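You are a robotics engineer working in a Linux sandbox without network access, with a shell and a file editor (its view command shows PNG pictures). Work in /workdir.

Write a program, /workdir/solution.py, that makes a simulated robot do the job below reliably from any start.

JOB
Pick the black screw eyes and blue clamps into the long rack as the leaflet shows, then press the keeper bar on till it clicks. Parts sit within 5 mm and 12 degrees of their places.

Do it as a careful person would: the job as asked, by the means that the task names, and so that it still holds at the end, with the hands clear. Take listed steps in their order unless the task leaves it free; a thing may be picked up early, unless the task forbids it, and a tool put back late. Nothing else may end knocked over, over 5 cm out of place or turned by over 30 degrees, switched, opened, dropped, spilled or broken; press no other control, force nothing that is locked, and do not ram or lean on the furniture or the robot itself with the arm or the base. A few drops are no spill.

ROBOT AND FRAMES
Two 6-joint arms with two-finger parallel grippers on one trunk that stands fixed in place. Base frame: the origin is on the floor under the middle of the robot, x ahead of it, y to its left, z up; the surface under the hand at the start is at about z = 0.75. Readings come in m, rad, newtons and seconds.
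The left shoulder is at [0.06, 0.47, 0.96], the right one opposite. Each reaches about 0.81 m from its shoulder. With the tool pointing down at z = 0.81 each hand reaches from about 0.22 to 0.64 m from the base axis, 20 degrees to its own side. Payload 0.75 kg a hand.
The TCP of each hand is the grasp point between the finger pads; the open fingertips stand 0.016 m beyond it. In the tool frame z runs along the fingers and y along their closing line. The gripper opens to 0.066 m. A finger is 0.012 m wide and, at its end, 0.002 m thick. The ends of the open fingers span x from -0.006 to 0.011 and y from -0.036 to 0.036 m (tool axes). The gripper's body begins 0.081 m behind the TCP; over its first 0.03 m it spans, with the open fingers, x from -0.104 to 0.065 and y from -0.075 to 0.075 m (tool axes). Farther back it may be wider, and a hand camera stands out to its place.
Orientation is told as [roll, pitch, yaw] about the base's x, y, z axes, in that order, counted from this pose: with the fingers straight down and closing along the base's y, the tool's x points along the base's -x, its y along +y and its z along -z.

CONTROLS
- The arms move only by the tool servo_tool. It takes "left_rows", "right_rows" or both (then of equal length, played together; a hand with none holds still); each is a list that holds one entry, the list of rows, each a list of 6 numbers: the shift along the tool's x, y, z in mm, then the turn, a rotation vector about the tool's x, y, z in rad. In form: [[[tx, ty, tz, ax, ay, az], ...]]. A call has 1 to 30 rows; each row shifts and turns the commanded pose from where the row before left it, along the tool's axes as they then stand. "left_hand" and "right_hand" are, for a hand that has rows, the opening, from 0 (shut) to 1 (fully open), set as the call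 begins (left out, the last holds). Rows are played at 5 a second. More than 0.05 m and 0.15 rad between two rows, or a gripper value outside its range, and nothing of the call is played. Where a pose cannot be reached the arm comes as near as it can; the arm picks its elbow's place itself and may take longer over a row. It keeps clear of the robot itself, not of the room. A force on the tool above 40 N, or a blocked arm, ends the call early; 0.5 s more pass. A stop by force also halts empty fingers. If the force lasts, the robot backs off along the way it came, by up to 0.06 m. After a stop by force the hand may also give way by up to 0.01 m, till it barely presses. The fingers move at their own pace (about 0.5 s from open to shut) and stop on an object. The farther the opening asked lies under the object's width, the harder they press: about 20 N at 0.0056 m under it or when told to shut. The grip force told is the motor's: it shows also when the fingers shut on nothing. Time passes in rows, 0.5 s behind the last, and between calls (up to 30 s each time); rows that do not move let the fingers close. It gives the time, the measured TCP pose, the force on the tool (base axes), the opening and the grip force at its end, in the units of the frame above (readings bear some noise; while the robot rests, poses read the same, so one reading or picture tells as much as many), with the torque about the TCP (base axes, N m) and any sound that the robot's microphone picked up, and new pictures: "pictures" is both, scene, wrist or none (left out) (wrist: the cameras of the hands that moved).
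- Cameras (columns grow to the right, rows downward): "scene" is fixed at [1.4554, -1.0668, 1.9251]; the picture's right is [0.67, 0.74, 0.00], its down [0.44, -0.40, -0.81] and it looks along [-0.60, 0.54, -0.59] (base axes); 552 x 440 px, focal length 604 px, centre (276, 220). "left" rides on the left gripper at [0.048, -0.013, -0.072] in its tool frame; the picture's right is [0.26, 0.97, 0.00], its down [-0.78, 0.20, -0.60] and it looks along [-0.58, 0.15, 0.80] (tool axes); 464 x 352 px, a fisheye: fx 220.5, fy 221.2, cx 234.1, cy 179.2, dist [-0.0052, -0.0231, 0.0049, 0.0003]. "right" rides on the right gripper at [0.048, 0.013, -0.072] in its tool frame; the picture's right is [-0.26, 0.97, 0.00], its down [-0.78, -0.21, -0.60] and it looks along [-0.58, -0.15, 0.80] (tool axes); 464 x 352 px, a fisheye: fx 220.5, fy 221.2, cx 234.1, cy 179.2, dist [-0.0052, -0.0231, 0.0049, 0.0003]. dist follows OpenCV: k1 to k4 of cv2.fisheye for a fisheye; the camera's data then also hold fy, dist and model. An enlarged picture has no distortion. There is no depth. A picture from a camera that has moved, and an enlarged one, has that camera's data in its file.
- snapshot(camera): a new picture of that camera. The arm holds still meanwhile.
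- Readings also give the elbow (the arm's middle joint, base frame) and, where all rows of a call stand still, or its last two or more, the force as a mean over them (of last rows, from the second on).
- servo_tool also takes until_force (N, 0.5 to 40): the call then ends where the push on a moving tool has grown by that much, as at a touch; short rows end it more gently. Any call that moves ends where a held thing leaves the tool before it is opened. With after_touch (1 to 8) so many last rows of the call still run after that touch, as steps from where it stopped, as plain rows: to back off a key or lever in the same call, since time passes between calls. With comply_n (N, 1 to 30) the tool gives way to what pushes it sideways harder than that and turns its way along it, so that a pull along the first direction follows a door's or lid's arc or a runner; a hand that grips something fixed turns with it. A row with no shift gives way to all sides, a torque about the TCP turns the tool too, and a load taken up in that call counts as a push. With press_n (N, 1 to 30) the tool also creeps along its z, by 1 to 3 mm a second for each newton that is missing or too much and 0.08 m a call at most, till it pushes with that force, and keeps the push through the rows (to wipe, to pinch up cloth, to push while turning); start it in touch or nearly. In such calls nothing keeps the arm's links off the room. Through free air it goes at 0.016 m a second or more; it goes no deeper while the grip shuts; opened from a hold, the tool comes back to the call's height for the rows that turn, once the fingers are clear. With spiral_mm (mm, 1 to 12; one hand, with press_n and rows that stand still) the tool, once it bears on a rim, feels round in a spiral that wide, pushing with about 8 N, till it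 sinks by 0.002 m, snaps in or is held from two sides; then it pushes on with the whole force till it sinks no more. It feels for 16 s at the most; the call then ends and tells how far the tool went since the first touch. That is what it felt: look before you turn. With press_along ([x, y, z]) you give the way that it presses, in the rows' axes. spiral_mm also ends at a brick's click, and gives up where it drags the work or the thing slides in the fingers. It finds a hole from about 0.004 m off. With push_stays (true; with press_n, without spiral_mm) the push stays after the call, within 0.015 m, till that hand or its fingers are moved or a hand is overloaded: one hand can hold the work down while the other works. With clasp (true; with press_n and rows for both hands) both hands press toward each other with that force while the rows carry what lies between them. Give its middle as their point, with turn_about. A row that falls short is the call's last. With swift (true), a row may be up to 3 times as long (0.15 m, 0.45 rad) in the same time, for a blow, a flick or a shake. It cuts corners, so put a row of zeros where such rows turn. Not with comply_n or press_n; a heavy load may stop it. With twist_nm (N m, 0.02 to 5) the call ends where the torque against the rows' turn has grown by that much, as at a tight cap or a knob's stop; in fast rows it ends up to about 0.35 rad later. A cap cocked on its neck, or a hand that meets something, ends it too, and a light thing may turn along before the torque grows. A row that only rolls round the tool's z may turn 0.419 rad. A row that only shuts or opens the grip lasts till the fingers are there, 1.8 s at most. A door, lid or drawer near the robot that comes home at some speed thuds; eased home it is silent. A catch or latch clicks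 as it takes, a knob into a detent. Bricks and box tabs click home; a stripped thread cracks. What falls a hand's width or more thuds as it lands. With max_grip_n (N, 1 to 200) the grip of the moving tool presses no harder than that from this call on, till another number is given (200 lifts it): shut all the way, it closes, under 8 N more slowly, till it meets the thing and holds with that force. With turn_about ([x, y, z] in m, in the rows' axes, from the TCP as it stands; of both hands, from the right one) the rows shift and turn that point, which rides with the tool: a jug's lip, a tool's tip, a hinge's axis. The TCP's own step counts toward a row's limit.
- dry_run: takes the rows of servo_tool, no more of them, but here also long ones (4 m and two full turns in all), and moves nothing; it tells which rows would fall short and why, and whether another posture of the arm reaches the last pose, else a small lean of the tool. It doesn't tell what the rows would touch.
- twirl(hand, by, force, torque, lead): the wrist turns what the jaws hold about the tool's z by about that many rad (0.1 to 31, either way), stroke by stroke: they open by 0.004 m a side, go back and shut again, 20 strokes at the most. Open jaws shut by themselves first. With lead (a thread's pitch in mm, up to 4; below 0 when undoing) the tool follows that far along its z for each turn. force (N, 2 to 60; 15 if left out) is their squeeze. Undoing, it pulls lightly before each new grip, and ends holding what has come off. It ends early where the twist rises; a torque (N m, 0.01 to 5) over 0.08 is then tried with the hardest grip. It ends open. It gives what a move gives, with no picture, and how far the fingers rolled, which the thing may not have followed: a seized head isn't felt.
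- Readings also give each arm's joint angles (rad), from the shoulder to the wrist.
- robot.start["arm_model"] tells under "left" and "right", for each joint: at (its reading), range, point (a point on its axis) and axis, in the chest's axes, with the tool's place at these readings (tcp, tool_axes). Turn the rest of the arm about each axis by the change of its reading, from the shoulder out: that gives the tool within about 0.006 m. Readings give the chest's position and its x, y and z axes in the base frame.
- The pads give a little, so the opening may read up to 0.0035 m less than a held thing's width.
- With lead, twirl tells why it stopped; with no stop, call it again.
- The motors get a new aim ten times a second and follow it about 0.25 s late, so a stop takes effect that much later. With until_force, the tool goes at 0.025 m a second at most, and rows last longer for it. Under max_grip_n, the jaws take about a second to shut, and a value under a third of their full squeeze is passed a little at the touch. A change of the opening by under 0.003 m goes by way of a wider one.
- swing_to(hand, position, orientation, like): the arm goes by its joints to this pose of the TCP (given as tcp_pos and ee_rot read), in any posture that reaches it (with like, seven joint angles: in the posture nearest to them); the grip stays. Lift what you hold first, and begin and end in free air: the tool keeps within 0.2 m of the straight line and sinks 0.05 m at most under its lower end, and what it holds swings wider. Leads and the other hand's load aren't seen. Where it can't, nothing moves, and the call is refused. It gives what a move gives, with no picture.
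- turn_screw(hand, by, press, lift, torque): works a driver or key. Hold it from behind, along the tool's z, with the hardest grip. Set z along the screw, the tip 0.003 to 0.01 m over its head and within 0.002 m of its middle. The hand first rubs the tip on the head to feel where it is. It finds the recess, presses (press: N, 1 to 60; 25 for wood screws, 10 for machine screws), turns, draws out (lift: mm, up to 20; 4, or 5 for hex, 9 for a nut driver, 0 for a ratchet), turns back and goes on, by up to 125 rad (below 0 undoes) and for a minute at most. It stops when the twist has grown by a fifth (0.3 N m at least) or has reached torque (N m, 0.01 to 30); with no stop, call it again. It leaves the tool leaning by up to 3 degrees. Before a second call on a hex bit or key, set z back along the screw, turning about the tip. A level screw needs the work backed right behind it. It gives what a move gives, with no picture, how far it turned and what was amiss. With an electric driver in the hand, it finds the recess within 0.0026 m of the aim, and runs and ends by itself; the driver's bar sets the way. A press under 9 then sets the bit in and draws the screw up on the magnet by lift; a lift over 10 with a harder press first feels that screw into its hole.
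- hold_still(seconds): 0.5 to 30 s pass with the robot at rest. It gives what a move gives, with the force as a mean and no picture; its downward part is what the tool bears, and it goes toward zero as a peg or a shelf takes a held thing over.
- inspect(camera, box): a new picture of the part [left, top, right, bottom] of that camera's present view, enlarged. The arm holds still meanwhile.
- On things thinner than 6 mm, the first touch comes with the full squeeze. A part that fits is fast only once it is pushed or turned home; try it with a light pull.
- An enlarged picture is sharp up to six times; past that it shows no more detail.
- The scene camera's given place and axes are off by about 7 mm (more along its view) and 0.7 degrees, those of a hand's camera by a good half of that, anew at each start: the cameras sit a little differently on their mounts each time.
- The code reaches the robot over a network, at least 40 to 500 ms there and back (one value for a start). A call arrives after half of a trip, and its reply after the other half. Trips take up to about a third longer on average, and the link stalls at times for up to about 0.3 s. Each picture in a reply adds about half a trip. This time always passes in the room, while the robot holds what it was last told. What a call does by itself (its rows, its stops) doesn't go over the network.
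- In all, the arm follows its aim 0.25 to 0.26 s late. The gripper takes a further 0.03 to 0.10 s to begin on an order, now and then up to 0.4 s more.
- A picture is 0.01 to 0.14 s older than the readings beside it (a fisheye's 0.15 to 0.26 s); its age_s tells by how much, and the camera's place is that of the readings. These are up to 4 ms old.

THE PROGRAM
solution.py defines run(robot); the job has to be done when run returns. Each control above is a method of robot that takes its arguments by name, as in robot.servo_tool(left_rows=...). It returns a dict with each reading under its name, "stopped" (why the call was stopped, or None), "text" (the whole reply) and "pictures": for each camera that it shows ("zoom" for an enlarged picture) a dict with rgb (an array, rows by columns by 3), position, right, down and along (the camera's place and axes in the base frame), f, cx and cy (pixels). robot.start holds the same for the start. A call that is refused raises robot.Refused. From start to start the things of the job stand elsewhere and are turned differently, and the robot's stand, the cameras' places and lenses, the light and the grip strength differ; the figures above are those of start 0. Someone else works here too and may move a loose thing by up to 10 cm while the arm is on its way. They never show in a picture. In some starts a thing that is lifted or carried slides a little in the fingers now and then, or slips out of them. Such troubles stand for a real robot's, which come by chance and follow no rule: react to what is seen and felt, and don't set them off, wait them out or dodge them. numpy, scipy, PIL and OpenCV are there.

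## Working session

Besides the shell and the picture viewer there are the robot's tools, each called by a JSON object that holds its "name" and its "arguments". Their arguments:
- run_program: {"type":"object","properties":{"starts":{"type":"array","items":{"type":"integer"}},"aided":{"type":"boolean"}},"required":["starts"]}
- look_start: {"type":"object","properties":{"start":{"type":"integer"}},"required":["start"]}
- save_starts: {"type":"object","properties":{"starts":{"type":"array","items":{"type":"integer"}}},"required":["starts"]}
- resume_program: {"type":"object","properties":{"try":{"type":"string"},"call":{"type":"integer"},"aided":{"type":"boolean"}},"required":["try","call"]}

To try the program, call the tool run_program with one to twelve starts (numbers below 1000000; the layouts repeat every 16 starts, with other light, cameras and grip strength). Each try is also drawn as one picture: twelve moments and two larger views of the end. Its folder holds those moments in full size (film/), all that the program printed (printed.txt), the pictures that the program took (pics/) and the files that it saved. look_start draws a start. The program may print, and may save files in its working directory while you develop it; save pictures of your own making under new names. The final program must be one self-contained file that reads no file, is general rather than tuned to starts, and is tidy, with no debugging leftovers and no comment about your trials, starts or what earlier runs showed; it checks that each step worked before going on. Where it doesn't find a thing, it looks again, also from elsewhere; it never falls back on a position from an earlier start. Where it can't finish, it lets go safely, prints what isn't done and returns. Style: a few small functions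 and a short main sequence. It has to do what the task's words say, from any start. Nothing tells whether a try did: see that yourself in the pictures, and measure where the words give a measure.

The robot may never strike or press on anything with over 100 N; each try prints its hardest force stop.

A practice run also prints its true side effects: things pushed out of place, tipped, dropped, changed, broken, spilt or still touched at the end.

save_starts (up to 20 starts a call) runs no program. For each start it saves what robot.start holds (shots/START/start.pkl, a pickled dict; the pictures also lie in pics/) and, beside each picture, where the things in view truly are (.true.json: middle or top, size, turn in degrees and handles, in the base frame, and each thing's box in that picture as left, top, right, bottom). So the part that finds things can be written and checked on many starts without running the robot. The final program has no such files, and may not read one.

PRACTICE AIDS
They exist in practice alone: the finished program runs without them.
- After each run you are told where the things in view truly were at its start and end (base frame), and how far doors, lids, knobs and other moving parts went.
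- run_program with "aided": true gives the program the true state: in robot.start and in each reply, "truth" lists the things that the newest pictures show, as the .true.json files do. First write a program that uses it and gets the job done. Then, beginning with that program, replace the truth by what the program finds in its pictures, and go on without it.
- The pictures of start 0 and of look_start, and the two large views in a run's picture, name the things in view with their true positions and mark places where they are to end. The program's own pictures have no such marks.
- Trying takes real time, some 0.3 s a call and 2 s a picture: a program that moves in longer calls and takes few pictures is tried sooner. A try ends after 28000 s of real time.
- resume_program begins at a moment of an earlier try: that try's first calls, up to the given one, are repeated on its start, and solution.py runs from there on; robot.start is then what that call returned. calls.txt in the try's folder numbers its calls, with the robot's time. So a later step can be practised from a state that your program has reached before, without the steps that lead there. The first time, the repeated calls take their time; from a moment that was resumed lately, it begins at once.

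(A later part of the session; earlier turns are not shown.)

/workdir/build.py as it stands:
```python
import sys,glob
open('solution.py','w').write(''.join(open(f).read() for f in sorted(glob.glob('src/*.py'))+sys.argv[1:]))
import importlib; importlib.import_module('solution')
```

```bash
cd /workdir && ls && python build.py && wc -l solution.py && sed -n 1,420p solution.py
```

```text
an1.py
an10.py
an11.py
an12.py
an13.py
an14.py
an15.py
an16.py
an17.py
an18.py
an19.py
an2.py
an20.py
an21.py
an22.py
an23.py
an24.py
an25.py
an26.py
an27.py
an28.py
an29.py
an3.py
an30.py
an31.py
an32.py
an33.py
an34.py
an35.py
an36.py
an37.py
an38.py
an39.py
an4.py
an40.py
an41.py
an42.py
an43.py
an44.py
an45.py
an46.py
an47.py
an48.py
an49.py
an5.py
an50.py
an51.py
an52.py
an53.py
an54.py
an6.py
an7.py
an8.py
an9.py
bak
brief.sh
build.py
chk.py
dev.py
e1.py
e10.py
e11.py
e12.py
e13.py
e14.py
e15.py
e16.py
e2.py
e3.py
e4.py
e5.py
e6.py
e7.py
e8.py
e9.py
ed.py
fs.py
lay.py
lay2.py
mock.py
mont.py
mv.py
off.py
pics
plot.py
pv.py
rec.py
rep.py
runs
shots
solution.py
src
start0
tmp
tru.py
vlib.py
vw.py
xlib.py
1204 solution.py
"""Fill the peg rack: three black screw eyes, three blue clamps, then the keeper bar.

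Lengths are in mm and poses are 4 x 4 matrices in the base frame. Things are located by
fitting their outlines to the hand cameras' pictures. The outlines of the rack and of the
fingers in the same pictures correct the arms' readings.
"""
import itertools
from dataclasses import dataclass, field

import cv2
import numpy as np
from numpy.linalg import inv, norm
from scipy.spatial.transform import Rotation

X, Y, Z = range(3)
TABLE_Z, PAD_Z, RACK_Z, FOAM_Z = 750, 761, 767, 790
TRUNK_X = 180
FULL_OPENING = 66
RANDOM = np.random.default_rng(0)


class Failed(Exception):
    """A step did not have the effect that it should have had."""


# ---------------------------------------------------------------- poses

def shift(x=0, y=0, z=0):
    place = np.stack(np.broadcast_arrays(x, y, z), -1)
    pose = np.tile(np.eye(4), place.shape[:-1] + (1, 1))
    pose[..., :3, 3] = place
    return pose


def turn(axis, angle):
    i, j = (axis + 1) % 3, (axis + 2) % 3
    pose = np.tile(np.eye(4), np.shape(angle) + (1, 1))
    pose[..., i, i] = pose[..., j, j] = np.cos(angle)
    pose[..., j, i], pose[..., i, j] = np.sin(angle), -np.sin(angle)
    return pose


def twist(step):
    """The pose for a shift and a rotation vector."""
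    pose = shift(*step[:3])
    pose[:3, :3] = Rotation.from_rotvec(step[3:]).as_matrix()
    return pose


def untwist(pose):
    return np.concatenate([pose[..., :3, 3], Rotation.from_matrix(pose[..., :3, :3]).as_rotvec()], -1)


def apply(pose, points):
    return np.atleast_2d(points) @ pose[..., :3, :3].swapaxes(-1, -2) + pose[..., None, :3, 3]


def unit(vector):
    return vector / np.maximum(norm(vector, axis=-1, keepdims=True), 1e-9)


def heading(pose):
    return np.arctan2(pose[Y, X], pose[X, X])


def grid(*ranges):
    return np.array(list(itertools.product(*ranges)), float)


DOWN = turn(Y, np.pi)


# ---------------------------------------------------------------- outlines
# A model is a list of short rods, one to a row: middle, direction, the side on which it can
# be an outline, radius, how strictly it keeps to that side, and colour.

DARK, GREY, BLUE, ORANGE, WHITE, YELLOW, LIT = range(7)


def wire(points, radius, colour, side=(0, 0, 0), strict=-1, step=2):
    rows = []
    for a, b in itertools.pairwise(np.array(points, float)):
        count = max(1, round(norm(b - a) / step))
        rows += [np.r_[a + (b - a) * (i + 0.5) / count, unit(b - a), side, radius, strict, colour]
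                 for i in range(count)]
    return np.array(rows)


def block(middle, size, radius, colour, strict=0.707):
    half = np.array(size) / 2 - radius
    sides = [(np.roll([0, a, b], axis), np.eye(3)[axis]) for axis in (X, Y, Z) for a, b in grid((-1, 1), (-1, 1))]
    return np.vstack([wire([middle + half * (side - way), middle + half * (side + way)],
                           radius, colour, unit(side), strict, 3) for side, way in sides])


def rim(points, colour, step=3):
    """The edge of a level face that lies to the left of the line through the points."""
    return np.vstack([wire([a, b], 0, colour, np.cross(unit(b - a), [0, 0, 1]), 0.3, step)
                      for a, b in itertools.pairwise(np.array(points, float))])


def sheet_of(length, width, colour, z=0, step=8):
    corners = np.array([(1, 1, 1), (-1, 1, 1), (-1, -1, 1), (1, -1, 1), (1, 1, 1)]) * [length / 2, width / 2, z]
    return rim(corners, colour, step)


def wall(length):
    return placed(rim([(-length / 2, -1.55, 3.2), (length / 2, -1.55, 3.2)], LIT), turn(Z, [0, np.pi]))


def arc(radius, z=0, half=180, count=13):
    return apply(turn(Z, np.radians(np.linspace(-half, half, count))), [radius, 0, z])[:, 0]


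def placed(model, poses):
    return np.vstack([np.c_[apply(pose, model[:, :3]), model[:, 3:6] @ pose[:3, :3].T,
                            model[:, 6:9] @ pose[:3, :3].T, model[:, 9:]] for pose in poses])


def sleeve(start, end):
    """The blue sleeve of a clamp's lever. Seen steeply, its sides mirror the ground and only its top shows."""
    way, angles = np.sign(end - start), np.radians([90, 60, 30, 0, 0, -30, -60, -90])
    normals = np.c_[way * np.cos(angles), 0 * angles, np.sin(angles)]
    tip = np.repeat([(end - 3 * way, 0, 1.3), (end - 3 * way, 0, -1.3)], 4, 0) + 3 * normals
    rows = [wire(point + grid([0], (-0.75, 0.75), [0]), 1.8, BLUE, normal, 0.965, 0.5)
            for point, normal in zip(tip, normals)]
    for a, b in itertools.pairwise(np.vstack([(start, 0, 4.3), tip, (start, 0, -4.3)])):
        side = np.cross(unit(b - a), [0, way, 0])
        rows.append(wire([a, b], 1.8, BLUE, side, -0.1 if side[Z] > 0.1 else 0.4, 1.5))
    return np.vstack(rows)


def finger_corners(width, back):
    """The corners of both fingers, so far behind their tips, in the tool frame."""
    tip = np.array([(8.4, 0, 0), (-1.4, 0, 0), (-1.4, 1.4, 0), (8.4, 1.4, 0)]) + [0, width / 2 - 0.2, 15.5]
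    corners = tip + back * np.array([(0.28, 0.04, -1), (-0.36, 0.1, -1), (-0.19, 0.3, -1), (0.21, 0.43, -1)])
    return np.array([corners, corners * [1, -1, 1]])


def finger_model(width):
    rows = []
    for tip, root, sign in zip(finger_corners(width, 0), finger_corners(width, 26), (1, -1)):
        for i, side in enumerate([(1, -1, 0.3), (-1, -1, 0.3), (-1, 1, 0.7), (1, 1, 0.7)]):
            rows.append(wire([tip[i], root[i]], 0, DARK, unit(np.multiply(side, [1, sign, 1])), 0.65))
        rows.append(wire(tip[:2], 0, DARK, unit([0, -sign, 1]), 0.7))
        rows.append(wire(tip[2:], 0, DARK, unit([0, sign, 1.4]), 0.7))
    return np.vstack(rows)


PEGS = shift(26, [41, 88, 135], 0)
POCKETS = shift(-16.7, [-21.85, -75.85, -129.85], 0)
LEVERS = shift(y=[8.4, -8.4]) @ turn(Z, [-0.26, 0.26])

PEG_MODEL = np.vstack([wire([(0, 0, 24), (0, 0, 47)], 3.7, WHITE), rim(arc(16.6, 7, count=25), LIT, 5)])
POCKET_MODEL = np.vstack([placed(wall(48), shift(y=[13.9, -13.9]) @ turn(Z, [-0.263, 0.263])),
                          placed(wall(36), [shift(-29.5) @ turn(Z, np.pi / 2)])])
RACK_MODEL = np.vstack([block([0, 0, -3], (100, 330, 6), 2, ORANGE),
                        placed(PEG_MODEL, PEGS), placed(POCKET_MODEL, POCKETS)])
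EYE_MODEL = np.vstack([wire([(-22, -0.6, 0), *arc(12.95, 0, 124, 28), (-22, 0.6, 0)], 2.85, DARK),
                       wire([(-25, 0, 0), (-31, 0, 0)], 2.85, DARK), wire([(-32, 0, 0), (-62, 0, 0)], 2.3, DARK)])
CLAMP_MODEL = placed(np.vstack([sleeve(-3, -24.8), sleeve(17.5, 24.6)]), LEVERS)
BAR_MODEL = np.vstack([[rod for rod in block([0, 0, 0], (125, 18, 16), 0.3, DARK, 0.86) if rod[Z] < 7],
                       sheet_of(125, 18, GREY, 8, 2)])
PAD_MODEL = sheet_of(220, 560, YELLOW)
FOAM_MODEL = rim([(0, 50, 0), (0, -250, 0)], LIT, 8)
PANEL = shift(-96) @ turn(Y, np.radians(-62)) @ shift(148)
LEAFLET_MODEL = np.vstack([sheet_of(193, 420, WHITE), placed(sheet_of(297, 420, WHITE), [PANEL])])


# ---------------------------------------------------------------- pictures

def camera_pose(picture):
    pose = shift(*np.multiply(picture["position"], 1000))
    pose[:3, :3] = Rotation.from_matrix(np.c_[picture["right"], picture["down"], picture["along"]]).as_matrix()
    return pose


class View:
    """An enlarged picture with the pose of its camera and the joint angles of its arm."""

    def __init__(self, picture, pose, angles=None):
        self.rgb = cv2.GaussianBlur(picture["rgb"].astype(np.float32), (0, 0), 0.7)
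        self.focal, self.middle = picture["f"], np.array([picture["cx"], picture["cy"]]) - 0.5
        self.pose, self.angles, self.shows_rack = pose, angles, False
        self.clear = np.pad(np.ones(np.subtract(self.rgb.shape[:2], 8), np.float32), 4)

    def project(self, points):
        local = apply(inv(self.pose), points)
        return local[..., :2] / np.maximum(local[..., 2:], 5) * self.focal + self.middle

    def at_height(self, pixels, z):
        rays = np.insert((pixels - self.middle) / self.focal, 2, 1, -1) @ self.pose[:3, :3].T
        return self.pose[:3, 3] + rays * (z - self.pose[Z, 3]) / np.minimum(rays[..., 2:], -0.01)

    def hide(self, points):
        cv2.fillConvexPoly(self.clear, cv2.convexHull(self.project(points).round().astype(np.int32)), 0)


def sample(image, pixels):
    """The image at a table of pixel positions."""
    return cv2.remap(image, pixels.astype(np.float32), None, cv2.INTER_LINEAR)


def outline(model, pose, view):
    """Points, outward normals and colours of the outline that the view should show."""
    across = np.cross(model[:, 3:6], unit(model[:, :3] - apply(inv(pose), view.pose[:3, 3])))
    rods, across = np.vstack([model, model]), np.vstack([across, -across])
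    normals = unit(across)
    points = apply(pose, rods[:, :3] + normals * rods[:, 9:10])
    keep = ((normals * rods[:, 6:9]).sum(1) >= rods[:, 10]) & (norm(across, axis=1) > 0.25)
    keep &= sample(view.clear, view.project(points)[None])[0] > 0.5
    return points[keep], normals[keep] @ pose[:3, :3].T, rods[keep, 11]


def edge_strength(strips, colours):
    """How strongly each strip of pixels steps from its colour to the warm tones of the workplace."""
    red, green, blue = strips.transpose(2, 0, 1)
    warmth = red - blue
    hue = (green - blue) / np.maximum(warmth, 1)
    (red_in, blue_in, warm_in, hue_in), (red_out, blue_out, warm_out, hue_out) = (
        np.roll([red, blue, warmth, hue], by, 2) for by in (2, -3))
    dull = warm_in < 0.5 * warm_out
    orange = (hue_in < 0.48) & (warm_in > 0.4 * red_in)
    fits = np.choose(colours, [dull & (red_in < 0.85 * red_out),
                               warm_in * red_out < 0.6 * warm_out * red_in,
                               dull & (np.minimum(warm_in, np.roll(warm_in, 1, 1)) < 4),
                               orange & (hue_in < hue_out - 0.07) & (red_in > 0.6 * red_out),
                               dull & (blue_in > blue_out),
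                               (hue_in > hue_out + 0.04) & (warm_in > 0.25 * red_in) & (hue_out > 0.42),
                               (abs(hue_in - hue_out) < 0.2) & (warm_in > 0.3 * red_in)])
    level = np.select([colours == GREY, colours == ORANGE, colours == YELLOW, colours == LIT],
                      [-2.5 * warmth, 2 * red - 3 * green + 0.6 * blue, 250 * hue, red + green], -warmth)
    return np.roll(level, 1, 1) - np.roll(level, -1, 1), fits & (warm_out > np.maximum(0.25 * red_out, 15))


def find_edges(model, pose, view, reach):
    """For each outline point: how it moves with the pose, how far off its edge is (or nan),
    how much a pixel is there, and what it counts for among the points that cover it."""
    points, normals, colours = outline(model, pose, view)
    if not len(points):
        return np.zeros((0, 9))
    pixels, flat = view.project(points), normals @ view.pose[:3, :2]
    scale = apply(inv(view.pose), points)[:, Z] / view.focal * norm(flat, axis=1)
    span = np.clip(reach / scale, 2.5, 40)[:, None]
    steps = np.arange(-int(span.max()) - 4, int(span.max()) + 5)
    strips = sample(view.rgb, pixels[:, None] + unit(flat)[:, None] * steps[:, None])
    slope, fits = edge_strength(strips, colours.astype(int)[:, None])
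    fits &= (abs(steps) <= span) & (slope > 5) & (slope >= np.roll(slope, 1, 1)) & (slope >= np.roll(slope, -1, 1))
    best = np.maximum((fits * slope * np.exp(-1.5 * (steps / span) ** 2)).argmax(1), 1)
    before, peak, after = (slope[np.arange(len(best)), best + i] for i in (-1, 0, 1))
    offset = steps[best] + 0.5 * (before - after) / np.minimum(before - 2 * peak + after, -1e-6)
    own_normals = normals @ pose[:3, :3]
    _, cell, crowd = np.unique((pixels * scale.mean() // 1.2) @ [1, 1e4], return_inverse=True, return_counts=True)
    return np.c_[own_normals, np.cross(apply(inv(pose), points), own_normals),
                 np.where(fits.any(1), offset * scale, np.nan), scale, 1 / crowd[cell]]


@dataclass
class Fit:
    pose: np.ndarray
    covariance: np.ndarray
    matched: float
    share: float

    @property
    def merit(self):
        return self.matched * self.share ** 0.5

    def __gt__(self, other):
        return self.merit > other.merit


def fit(model, guess, views, covariance, reach, rough=0.35, nudge=np.zeros(6)):
    """Moves the model from a guessed pose until its outline lies on the edges in the views."""
    pose, prior = guess @ twist(nudge), inv(covariance)
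    for reach in np.maximum(np.geomspace(reach, 2.5 * rough, 3 + round(np.sqrt(reach))), 3.5 * rough):
        edges = np.vstack([find_edges(model, pose, view, reach) for view in views])
        found = edges[np.isfinite(edges[:, 6])]
        motion, offset, noise = found[:, :6], found[:, 6], np.hypot(found[:, 7], rough)
        step = np.zeros(6)
        for tolerance in reach * np.array([1, 0.5, 0.25, 0.2]):
            weight = 1 / (1 + ((offset - motion @ step) / np.maximum(tolerance, noise / 2)) ** 2) / noise ** 2
            information = motion.T * weight @ motion + prior
            step = inv(information) @ (motion.T * weight @ offset - prior @ untwist(inv(guess) @ pose))
        pose = pose @ twist(step)
    matched = found[abs(offset - motion @ step) < noise, 8].sum()
    return Fit(pose, inv(information), matched, matched / max(edges[:, 8].sum(), 1))


def best_fit(model, guesses, *details):
    return max(fit(model, guess, *details) for guess in guesses)


def plainer(plain, free):
    """The fit with less freedom, unless the other one is clearly better."""
    return free if free.matched > 1.13 * plain.matched and free.share > 1.13 * plain.share else plain


def spread(mm, rad):
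    """The covariance of a pose that is uncertain by so much along and about its own axes."""
    return np.diag(np.r_[np.broadcast_to(mm, 3), np.broadcast_to(rad, 3)] ** 2.0)


def colour_mask(view, colour):
    red, green, blue = view.rgb.transpose(2, 0, 1)
    warmth = red - blue
    around = cv2.morphologyEx(warmth, cv2.MORPH_CLOSE, np.ones((31, 31)))
    warm = (warmth > np.maximum(0.3 * red, 18)) & (warmth > 0.45 * around)
    masks = {DARK: ~warm & (blue < red + 25) & (red < 130),
             BLUE: blue > np.maximum(1.2 * red, red + 10),
             ORANGE: (warmth > 0.4 * red + 10) & (green - blue < 0.47 * warmth),
             LIT: warm}
    return masks[colour] * view.clear


def likely_poses(model, poses, view, count):
    """The poses at which the model best covers its colour in the view, each slid to where it does."""
    mask = cv2.GaussianBlur(colour_mask(view, model[0, 11]), (0, 0), view.focal / norm((poses[0] - view.pose)[:3, 3]))
    slides = grid(range(-27, 28, 3), range(-27, 28, 3), [0])
    moves = view.project(poses[0, :3, 3] + slides) - view.project(poses[0, :3, 3])
    scores = np.zeros((len(poses), len(slides)))
    for score, pose in zip(scores, poses):
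        points, normals, _ = outline(model, pose, view)
        if len(points):
            inner, outer = (sample(mask, view.project(points + by * normals) + moves[:, None]) for by in (-1.6, 2.4))
            score += (inner - outer - 0.2).sum(1)
    return [shift(*slides[scores[i].argmax()]) @ poses[i] for i in np.argsort(-scores.max(1))[:count]]


# ---------------------------------------------------------------- arms

UPPER_ARM, FOREARM, HAND = 305.9, 300, 199.7
LOWEST = np.array([-2.9, -1.2, 0.42, -1.5, 0.3, -2.98])
HIGHEST = np.array([2.9, 1.39, 2.7, 1.5, 2.13, 2.98])
LEEWAY = np.array([0.1, 0.022, 0.12, 0.1, 0.06, 0.06])  # from these limits to the joints' ends
SPIN = np.eye(6)[5]
FRICTION_SLACK = np.array([5.3, 13, 6.5, 1.5, 1, 4.5]) / 1000
LEAST_TURN = np.array([1.2, 2.5, 3, 2, 2, 3]) / 1000
DROOP = np.array([0, -14, -3, 0, -4, 0]) / 1000


class Arm:
    def __init__(self, robot, side, errors):
        self.robot, self.side, self.reply = robot, side, robot.start
        self.shoulder = 1000 * np.add(robot.start["chest position"], robot.start["arm_model"][side]["point"][1])
        self.shoulder = self.shoulder.round()
        self.lens = robot.start["pictures"][side]
        self.mount = inv(self.reading) @ camera_pose(self.lens)
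        self.command, self.lead = self.angles + DROOP, DROOP
        self.errors = errors
        self.load = self.hold = None  # what the fingers hold, and its pose in the tool frame
        self.source = None  # the pose in which it lay
        self.clicked = False

    @property
    def reading(self):
        roll, pitch, yaw = self.reply[f"{self.side}_ee_rot"]
        place = np.multiply(self.reply[f"{self.side}_tcp_pos"], 1000)
        return shift(*place) @ turn(Z, yaw) @ turn(Y, pitch) @ turn(X, roll) @ DOWN

    @property
    def angles(self):
        return self.inverse(self.reading)

    @property
    def width(self):
        return 1000 * self.reply[f"{self.side}_gripper_width"]

    def links(self, angles):
        """The poses of the forearm, at the elbow, and of the tool."""
        swing, lean, bend, roll, pitch, spin = np.moveaxis(angles, -1, 0)
        elbow = shift(*self.shoulder) @ turn(Z, swing) @ turn(Y, lean) @ shift(z=UPPER_ARM) @ turn(Y, bend)
        return elbow, elbow @ shift(z=FOREARM) @ turn(Z, roll) @ turn(Y, pitch) @ turn(Z, spin) @ shift(z=HAND)

    def inverse(self, tool):
        wrist = tool[..., :3, 3] - HAND * tool[..., :3, Z] - self.shoulder
        length = norm(wrist, axis=-1)
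        swing = np.arctan2(wrist[..., Y], wrist[..., X])
        bend = np.arccos(np.clip((length ** 2 - UPPER_ARM ** 2 - FOREARM ** 2) / (2 * UPPER_ARM * FOREARM), -1, 1))
        lean = np.arccos(wrist[..., Z] / length) - np.arctan2(np.sin(bend), UPPER_ARM / FOREARM + np.cos(bend))
        hand = turn(Y, -lean - bend) @ turn(Z, -swing) @ tool
        return np.stack([swing, lean, bend, np.arctan2(hand[..., Y, Z], hand[..., X, Z]),
                         np.arccos(np.clip(hand[..., Z, Z], -1, 1)), np.arctan2(hand[..., Z, Y], -hand[..., Z, X])], -1)

    def misreading(self, angles):
        """How far the joints truly stand from their readings: by offset, by sag and by scale."""
        _, lean, bend, roll, pitch, _ = np.moveaxis(angles, -1, 0)
        out, up = np.sin(lean + bend), np.cos(lean + bend)
        elbow = 0.3 * out + 0.08 * (out * np.cos(pitch) + up * np.cos(roll) * np.sin(pitch))
        levers = np.stack([0 * out, elbow + 0.3 * np.sin(lean), elbow, -0.08 * out * np.sin(roll) * np.sin(pitch),
                           0.08 * (up * np.sin(pitch) + out * np.cos(roll) * np.cos(pitch)), 0 * out], -1)
        return self.errors[0] + self.errors[1] * levers + self.errors[2] * (angles - [0, 0.8, 0.8, 0, 1.3, 0])

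    def tool_at(self, angles):
        return self.links(angles + self.misreading(angles))[1]

    def camera_at(self, angles):
        return self.tool_at(angles) @ self.mount @ twist(self.errors[3])

    def angles_for(self, tool):
        true = self.inverse(tool)
        return true - self.misreading(true - self.misreading(true))

    def reaches(self, tools, slack=0):
        angles = self.angles_for(tools)
        return ((angles > LOWEST - slack) & (angles < HIGHEST + slack)).all(-1)

    @property
    def tool(self):
        return self.tool_at(self.angles)

    def listen(self, reply):
        self.clicked |= any(sound in str(reply.get("heard")) for sound in ("snap", "click"))
        return reply

    def play(self, rows, opening=None, **options):
        if opening is not None:
            options[f"{self.side}_hand"] = float(np.clip(opening / FULL_OPENING, 0, 1))
        for first in range(0, len(rows), 30):
            options[f"{self.side}_rows"] = [rows[first:first + 30].tolist()]
```

```bash
cd /workdir && sed -n 420,800p solution.py
```

```text
            options[f"{self.side}_rows"] = [rows[first:first + 30].tolist()]
            self.reply = self.listen(self.robot.servo_tool(**options))
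            if self.reply["stopped"] or "out of reach" in self.reply["text"] or "press_n" in options:
                self.command, self.lead = self.angles + DROOP, DROOP
                return False
        return True

    def move(self, goal, step=30, touching=False, **options):
        """Turns the joints to the goal. Each is commanded ahead by what its friction takes up."""
        change = goal - self.angles
        slack = np.sign(change) * (abs(change) > LEAST_TURN) * FRICTION_SLACK
        start, self.command = self.command, np.clip(goal + self.lead + slack, LOWEST - LEEWAY, HIGHEST + LEEWAY)
        for count in itertools.count(1):
            poses = self.links(np.linspace(start, self.command, count + 1))[1]
            rows = untwist(inv(poses[:-1]) @ poses[1:])
            if norm(rows[:, :3], axis=1).max() <= step and norm(rows[:, 3:], axis=1).max() <= 0.13:
                break
        arrived = self.play(np.vstack([rows, np.zeros((1, 6))]), **options)
        if touching:
            return
        if not arrived:
            raise Failed(f"the {self.side} arm was stopped: {self.reply['stopped'] or 'out of reach'}")
        trust = np.clip(0.35 + 2 * abs(change).max(), 0, 0.9)
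        self.lead = np.clip(self.lead + trust * (goal - self.angles), -0.05, 0.05)

    def picture(self, points, margin):
        """An enlarged picture of the points and a margin around them, with the fingers masked."""
        camera = self.camera_at(self.angles)
        local = np.vstack(apply(inv(camera) @ shift(*margin * grid((-1, 1), (-1, 1)).T), points))
        flat = local[:, :2] / np.maximum(local[:, 2:], 5)
        corners = np.clip([flat.min(0), flat.max(0)], [-1.3, -1.15], [1.3, 0.7])
        box = unit(corners) * np.arctan(norm(corners, axis=1, keepdims=True)) * self.lens["f"]
        size = self.lens["rgb"].shape[1::-1]
        box = np.clip(box + [self.lens["cx"], self.lens["cy"]], [[0, 0], [40, 40]], [np.subtract(size, 40), size])
        reply = self.listen(self.robot.inspect(camera=self.side, box=box.round().astype(int).ravel().tolist()))
        view = View(reply["pictures"]["zoom"], camera, self.angles)
        for finger in np.concatenate([finger_corners(self.width, back) for back in (-1.5, 80)], 1):
            view.hide(apply(self.tool, finger))
        return view


# ---------------------------------------------------------------- the parts

FINGERTIP = shift(3.5, 0, 15.5)
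BOTH_WAYS = turn(Z, [0, np.pi])
ON_RING = turn(Z, np.radians(range(-90, 91, 30))) @ shift(12.95) @ turn(Z, np.pi / 2)
GRIP = np.dtype([("tool", float, (4, 4)), ("shut", float, (4, 4)), ("opening", float), ("cost", float),
                 ("for_seat", bool)])


def grips(places, opening, depths, pitch=40, roll=30, round_bar=False, cost=0, for_seat=True):
    """Tool poses in a part's frame, leant by up to so many degrees, before and after the fingers have shut
    and squared the part up."""
    leans = (np.radians(np.linspace(-most, most, 2 * round(most / 9) + 1)) for most in (pitch, roll))
    depth, pitch, roll = grid(depths, *leans).T
    square = shift(z=4.9 * abs(np.sin(pitch)) - depth) @ turn(Y, pitch) @ turn(X, np.pi) @ inv(FINGERTIP)
    places = places.reshape(-1, 1, 4, 4)
    table = np.zeros((len(places), len(depth)), GRIP)
    table["tool"] = places @ turn(X, roll) @ square
    table["shut"] = table["tool"] if round_bar else places @ square
    table["opening"], table["for_seat"] = opening, for_seat
    table["cost"] = cost + (depth - depths[0]) ** 2 + 10 * pitch ** 2 + (20 if round_bar else 40) * roll ** 2
    return table.ravel()


def rolled(degrees, keel=0):
    """Attitudes of a part that is rolled about its lower edge, which runs at the angle keel to its length."""
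    return turn(X, np.radians(degrees)) @ turn(Z, -keel * np.sign(degrees))


@dataclass(eq=False)
class Kind:
    name: str
    count: int
    model: np.ndarray
    proof: tuple  # so many points of its outline, and such a share of them, have to be seen
    blob: tuple  # greatest width and least area of its colour, seen from above
    lies: np.ndarray  # the attitudes in which it may lie
    boxes: list  # poses and sizes that enclose it
    grips: np.ndarray
    seats: np.ndarray  # in the rack's frame
    heights: tuple  # over its seat: free of everything, just over what guides it, and inside that


@dataclass(eq=False)
class Thing:
    kind: Kind
    pose: np.ndarray
    seat: np.ndarray = None  # its pose in the rack's frame, once it is in place

    @property
    def seated(self):
        return self.seat is not None

    @property
    def points(self):
        return apply(self.pose, self.kind.model[:, :3])

    @property
    def middle(self):
        return self.points.mean(0)

    @property
    def hulls(self):
        return [apply(self.pose @ pose, grid(*[(-0.5, 0.5)] * 3) * size) for pose, size in self.kind.boxes]


EYE = Kind(
    "black screw eye", 3, EYE_MODEL, proof=(65, 0.5), blob=(18, 150), lies=rolled([0, -40, 40]),
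    boxes=[(shift(), (31, 31, 5.5)), (shift(-41), (53, 6, 5.5))],
    grips=np.r_[grips(shift(-35), 14, (2.7, 1.7, 0.7), roll=45, round_bar=True),
                grips(shift(-35) @ BOTH_WAYS[1], 14, (2.7, 1.2), roll=45, round_bar=True, cost=8, for_seat=False),
                grips(ON_RING @ BOTH_WAYS[:, None], 13, [2.7], roll=18, cost=1, for_seat=False)],
    seats=PEGS @ shift(z=10.75), heights=(60, 12, 1))
CLAMP = Kind(
    "blue clamp", 3, CLAMP_MODEL, proof=(30, 0.4), blob=(36, 50),
    lies=rolled([0, -21, 21, -42, 42, -65, 65, 90], keel=0.26),
    boxes=[(lever, (51, 4, 12)) for lever in LEVERS],
    grips=np.r_[grips(LEVERS @ shift(-18, 0, 3), 11, (2.7, 1.5)),
                grips(LEVERS @ shift(-18, 0, 3) @ BOTH_WAYS[1], 11, [2.7], cost=8, for_seat=False),
                grips(LEVERS @ rolled([90, -90]) @ shift(z=14) @ BOTH_WAYS[:, None], 25, (4, 2), for_seat=False)],
    seats=POCKETS @ shift(-0.8, 0, 6), heights=(25, 8, 0.5))
BAR = Kind(
    "keeper bar", 1, BAR_MODEL, proof=(90, 0.5), blob=(42, 1100), lies=rolled([0]),
    boxes=[(shift(), (125, 18, 16))],
    grips=np.r_[grips(BOTH_WAYS @ shift(8, 0, 2), 27, (6, 4), pitch=30, roll=14),
                grips(BOTH_WAYS[:, None] @ shift([-54, -30, 0, 30, 54], 0, 4), 24, (7, 4, 1), pitch=30, roll=24,
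                      cost=1, for_seat=False)],
    seats=PEGS[1] @ shift(z=48) @ turn(Z, np.pi / 2) @ BOTH_WAYS, heights=(30, 15, 6))
KINDS = EYE, CLAMP, BAR


# ---------------------------------------------------------------- what is known of the workplace

ARM_ERRORS = np.array([[0.025, 0.025, 0.025, 0.04, 0.04, 0.04], [0, 0.03, 0.03, 0.25, 0.25, 0],
                       [0.008, 0.015, 0.015, 0.015, 0.015, 0.003], [4, 4, 4, 0.007, 0.007, 0.007]]).ravel()
FIRST_DOUBT = np.r_[0, 0, 0, ARM_ERRORS, ARM_ERRORS]
DRIFT = np.r_[0.15, 0.15, 0.0007, np.tile(np.pad(np.full(6, 0.0002), (0, 18)), 2)]


class Cell:
    def __init__(self, robot):
        self.robot = robot
        self.state = np.zeros(3 + 2 * len(ARM_ERRORS))  # the rack's x, y and yaw, then each arm's errors
        self.covariance, self.calibrated = np.diag(FIRST_DOUBT ** 2), False
        self.arms = [Arm(robot, side, errors)
                     for side, errors in zip(("left", "right"), self.state[3:].reshape(2, 4, 6))]
        self.things = []
        self.furniture = {"trunk": (shift(TRUNK_X - 200, 0, 726), (400, 2000, 200)),
                          "table": (shift(450, 0, TABLE_Z - 101), (900, 2000, 200)),
                          "leaflet": (shift(450, 0, TABLE_Z), (400, 2000, 540))}  # anywhere, until it is seen
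        self.middle = None  # where the rack stood at first
        self.setbacks = 0

    @property
    def rack(self):
        return shift(*self.state[:2], RACK_Z) @ turn(Z, self.state[2])

    def change(self, step):
        """Adds to the state. Parts that are in the rack go with it."""
        self.state[:len(step)] += step
        for thing in self.things:
            if thing.seated:
                thing.pose = self.rack @ thing.seat

    def doubt_rack(self, mm):
        self.covariance[:3, :3] += np.diag([mm, mm, mm / 200]) ** 2

    def learn(self, arm, view, model, where):
        """Kalman update of the state from a model whose pose, where(), follows from that state."""
        angles = arm.angles
        expected = inv(where()) @ arm.camera_at(angles)
        nudged = []
        for i in range(len(self.state)):
            self.state[i] += 1e-5
            nudged.append(expected @ inv(arm.camera_at(angles)) @ where())
            self.state[i] -= 1e-5
        slope = untwist(np.array(nudged)).T / 1e-5
        prior = slope @ self.covariance @ slope.T + spread(0.25, 0.001)
        doubt = np.sqrt(prior[:3, :3].trace())
        nudges = [np.zeros(6), *RANDOM.normal(size=(int(doubt), 6)) @ np.linalg.cholesky(prior).T]
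        found = max(fit(model, where(), [view], prior, min(2 + 2.5 * doubt, 25), nudge=nudge) for nudge in nudges)
        if (found.matched < 25 + 5 * doubt * (model is RACK_MODEL)
                or found.share < 0.45 + min(doubt / 50, 15 / found.matched)):
            return False
        gain = self.covariance @ slope.T @ inv(prior)
        self.change(gain @ untwist(inv(where()) @ found.pose))
        self.covariance -= gain @ (prior - found.covariance) @ gain.T
        view.pose = arm.camera_at(angles)
        return True

    def hide_things(self, view, but=None):
        for thing in self.things:
            for hull in thing.hulls if thing is not but else []:
                view.hide(hull)

    def look(self, arm, points, margin):
        """A picture of the points and their surroundings. What it shows of the rack is learned from."""
        view = arm.picture(points, margin)
        clear = view.clear.copy()
        self.hide_things(view)
        self.covariance += np.diag(DRIFT ** 2)
        view.shows_rack = self.learn(arm, view, RACK_MODEL, lambda: self.rack)
        view.clear = clear
        return view

    def sees_rack(self, arm):
        return self.look(arm, apply(self.rack, RACK_MODEL[:, :3]), 12).shows_rack

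    def obstacles(self, without):
        rack = [(shift(z=-3), (100, 330, 6)), *((pocket @ shift(z=1), (62, 44, 3)) for pocket in POCKETS)]
        for peg in PEGS:
            rack += [(peg @ shift(z=25), (12, 12, 54)), (peg @ shift(z=4), (32, 32, 8)),
                     (peg @ shift(-56, 0, 7), (6, 18, 14))]
        boxes = [*self.furniture.values(), *((self.rack @ pose, size) for pose, size in rack)]
        return boxes + [(thing.pose @ pose, size) for thing in self.things if thing is not without
                        for pose, size in thing.kind.boxes]

    def things_at(self, spot):
        return [thing for thing in self.things if norm((thing.middle - spot)[:2]) < 16]

    def free_seats(self, thing):
        taken = [other.pose for other in self.known(thing.kind) if other is not thing]
        seats = self.rack @ thing.kind.seats
        return seats[[all(norm((pose - seat)[:2, 3]) > 20 for pose in taken) for seat in seats]]

    def is_seat(self, kind, pose):
        return any(norm(error[:2]) < 3.7 and abs(error[Z]) < 2.8 and norm(error[3:]) < 0.09
                   for error in untwist(inv(self.rack @ kind.seats) @ pose))

    def known(self, kind):
        return [thing for thing in self.things if thing.kind is kind]

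    def missing(self, kind):
        return kind.count - sum(thing.seated for thing in self.known(kind))


# ---------------------------------------------------------------- planning

BODY = np.vstack([grid((-76, -40, 0, 37), (-47, 0, 47), [-109], [36]), grid((-60, 0), [0], (-150, -195), [42])])
BODY_GUARD = np.array([(4, 22, -21, 54), (4, -22, -21, 54), (-6, 35, -107, 81), (-6, -35, -107, 81)])
GUARDED = (shift(-60, 0, 726), (400, 2000, 200))  # the robot stops short of this part of itself
LEANS = np.array([twist([0, 0, 0, x, y, 0]) for x, y in grid(*[np.linspace(-0.6, 0.6, 7)] * 2)])
STOPOVER_COST, HIGHEST_COST = 4, 90


def overlap(middles, radii, boxes):
    """The squared depths to which each set of balls sinks into the boxes."""
    total = np.zeros(middles.shape[:-2])
    for pose, size in boxes:
        x, y, z = np.moveaxis(abs((middles - pose[:3, 3]) @ pose[:3, :3]) - np.divide(size, 2), -1, 0)
        total += np.maximum(radii - np.maximum(np.maximum(x, y), z), 0).max(-1) ** 2
    return total


def intrusion(cell, arm, angles, opening, thing=None, margin=0):
    """How badly the arm, in each of these postures, would meet anything but the thing."""
    balls = [BODY]
    for back in (0, 4, 9, 16, 25, 36, 50, 70):
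        corners = finger_corners(opening, back)
        points = np.vstack([*corners, corners[:, 2:].mean(1)])
        balls.append(np.insert(points, 3, 0.08 * back + margin, 1))
    if arm.load and margin:
        balls.append(np.insert(apply(arm.hold, arm.load.kind.model[::6, :3]), 3, 4 + margin, 1))
    balls = np.vstack(balls)
    elbow, tool = arm.links(angles + arm.misreading(angles))
    return (overlap(apply(tool, balls[:, :3]), balls[:, 3], cell.obstacles(thing or arm.load))
            + overlap(apply(elbow, grid([0], [0], range(0, 301, 30))), 38, cell.furniture.values())
            + overlap(apply(arm.links(angles)[1], BODY_GUARD[:, :3]), BODY_GUARD[:, 3], [GUARDED]) / 4)


def effort(cell, arm, tools, reached, opening, thing=None):
    """What each tool pose costs in lean and in closeness to other things; infinite if not reached."""
    lean = np.arccos(np.clip(-tools[..., Z, Z], -1, 1))
    fine = reached & (lean < 1)
    cost = np.full(fine.shape, np.inf)
    cost[fine] = 10 * lean[fine] ** 2 + 2 * intrusion(cell, arm, arm.angles_for(tools[fine]), opening, thing)
    return cost


def grip_efforts(cell, arm, thing, poses, table, stage):
    """The effort of each grip (columns) on the thing in each of the poses (rows)."""
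    cost = np.zeros((len(poses), len(table)))
    slack = SPIN * (0.2 if stage == "tool" else -0.04)
    for opening in np.unique(table["opening"]):
        some = table["opening"] == opening
        tools = poses[:, None] @ table[stage][some]
        reached = arm.reaches(tools, slack) & arm.reaches(shift(z=70) @ tools, slack)
        cost[:, some] = effort(cell, arm, tools, reached, opening, thing)
    return cost


def stopovers(cell, thing):
    """Free places on the pad to set the thing down, and the cost of getting it from there to a seat."""
    kind, (pad, size) = thing.kind, cell.furniture["pad"]

    def resting(poses):
        return shift(z=PAD_Z - (apply(poses, kind.model[:, :3])[..., Z] - kind.model[:, 9]).min(-1)) @ poses

    x, y, yaw = grid(range(-75, 76, 25), range(-240, 241, 30), np.radians(range(0, 360, 30))).T
    places = resting(shift(pad[X, 3] + x, pad[Y, 3] + y) @ turn(Z, yaw) @ shift(*-kind.model[:, :3].mean(0)))
    points = apply(places, kind.model[::4, :3])
    on_pad = (abs(apply(inv(pad), points)[..., :2]) < np.divide(size[:2], 2) - 10).all((1, 2))
    places = places[on_pad & (overlap(points * [1, 1, 0] + [0, 0, PAD_Z + 15], 14, cell.obstacles(thing)) < 9)]
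    table = kind.grips[kind.grips["for_seat"] & (kind.grips["cost"] < 1.6)]
    onward = [table["cost"] + grip_efforts(cell, arm, thing, places, table, "tool")
              + grip_efforts(cell, arm, thing, cell.free_seats(thing), table, "shut").min(0, initial=30)
              for arm in cell.arms]
    lies = kind.lies[kind.lies[:, Z, Z] > 0.7]  # let go like this, it falls flat
    costs = STOPOVER_COST + np.min(onward, (0, 2))[:, None] + 17 * (1 - lies[:, Z, Z])
    return resting(places[:, None] @ lies).reshape(-1, 4, 4), costs.reshape(-1, 1)


@dataclass(order=True)
class Plan:
    cost: float
    arm: Arm = field(compare=False)
    grip: np.void = field(compare=False, default=None)
    target: np.ndarray = field(compare=False, default=None)


def plan_with(cell, arm, thing, table):
    """The cheapest way to a seat with one of these grips: straight there, or by way of the pad."""
    def cheapest(table, targets, extra):
        cost = table["cost"] + extra + grip_efforts(cell, arm, thing, targets, table, "shut")
        if not cost.size:
            return Plan(np.inf, arm)
        target, grip = np.unravel_index(cost.argmin(), cost.shape)
        return Plan(cost.min(), arm, table[grip], targets[target])

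    plan = cheapest(table[table["for_seat"]][:120], cell.free_seats(thing), 0)
    if plan.cost > table["cost"][0] + STOPOVER_COST:
        return min(plan, cheapest(table[:10], *stopovers(cell, thing)))
    return plan


def plan_pick(cell, arm, thing):
    table = thing.kind.grips.copy()
    table["cost"] += grip_efforts(cell, arm, thing, thing.pose[None], table, "tool")[0]
    table["cost"] += 2 * cell.setbacks * RANDOM.random(len(table))  # so that a grip that failed gives way to others
    return plan_with(cell, arm, thing, table[np.argsort(table["cost"])])


# ---------------------------------------------------------------- moving

NODS = np.array([twist([0, 0, 0, x, y, 0]) for x, y in sorted(grid(*[np.linspace(-0.18, 0.18, 13)] * 2), key=norm)])


def posture(arm, tool):
    """The joint angles for a tool pose, leant about the fingertips as little as it takes to reach it."""
    tools = tool @ FINGERTIP @ NODS @ inv(FINGERTIP)
    reached = arm.reaches(tools, LEEWAY / 2 + SPIN)
    if not reached.any():
        raise Failed(f"the {arm.side} hand does not reach {tool[:3, 3].round()}")
    return arm.angles_for(tools[reached.argmax()])


def within_limits(angles):
    return angles.clip(LOWEST - LEEWAY / 2, HIGHEST + LEEWAY / 2)


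def hazard(cell, arm, routes, opening):
    """What each route, a list of postures, costs in length and in closeness to things."""
    postures = np.linspace(routes[:, :-1], routes[:, 1:], 15, axis=2)
    elbows, tools = arm.links(postures)
    steps = norm(np.diff(apply(tools, [(0, 0, 0), (-80, 0, -110)]), axis=2), axis=-1).max(-1)
    over_shoulder = np.maximum(130 - norm((apply(elbows, [0, 0, FOREARM]) - arm.shoulder)[..., 0, :2], axis=-1), 0)
    closeness = intrusion(cell, arm, postures, opening, margin=8) + over_shoulder ** 2
    return ((1 + closeness[..., 1:] + closeness[..., :-1]) * steps).sum((1, 2))


def travel(cell, arm, tool, **options):
    """Takes the arm to a tool pose, by a raised detour where the straight way is not free."""
    start, goal = arm.angles, within_limits(posture(arm, tool))
    opening = max(arm.width, options.get("opening", 0))
    routes = np.tile([start, start, goal, goal], (80, 1, 1))
    stops = [goal]
    if intrusion(cell, arm, np.linspace(start, goal, 31), opening, margin=8).max() > 4:
        detours = RANDOM.normal([0, -0.3, 0, 0, 0.3, 0], [0.15, 0.15, 0.15, 0, 0.1, 0.3], (80, 2, 6))
        routes[:, 1:3] = within_limits(routes[:, 1:3] + detours * RANDOM.random((80, 2, 1)) ** 2)
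        stops = routes[hazard(cell, arm, routes, opening).argmin(), 1:]
```

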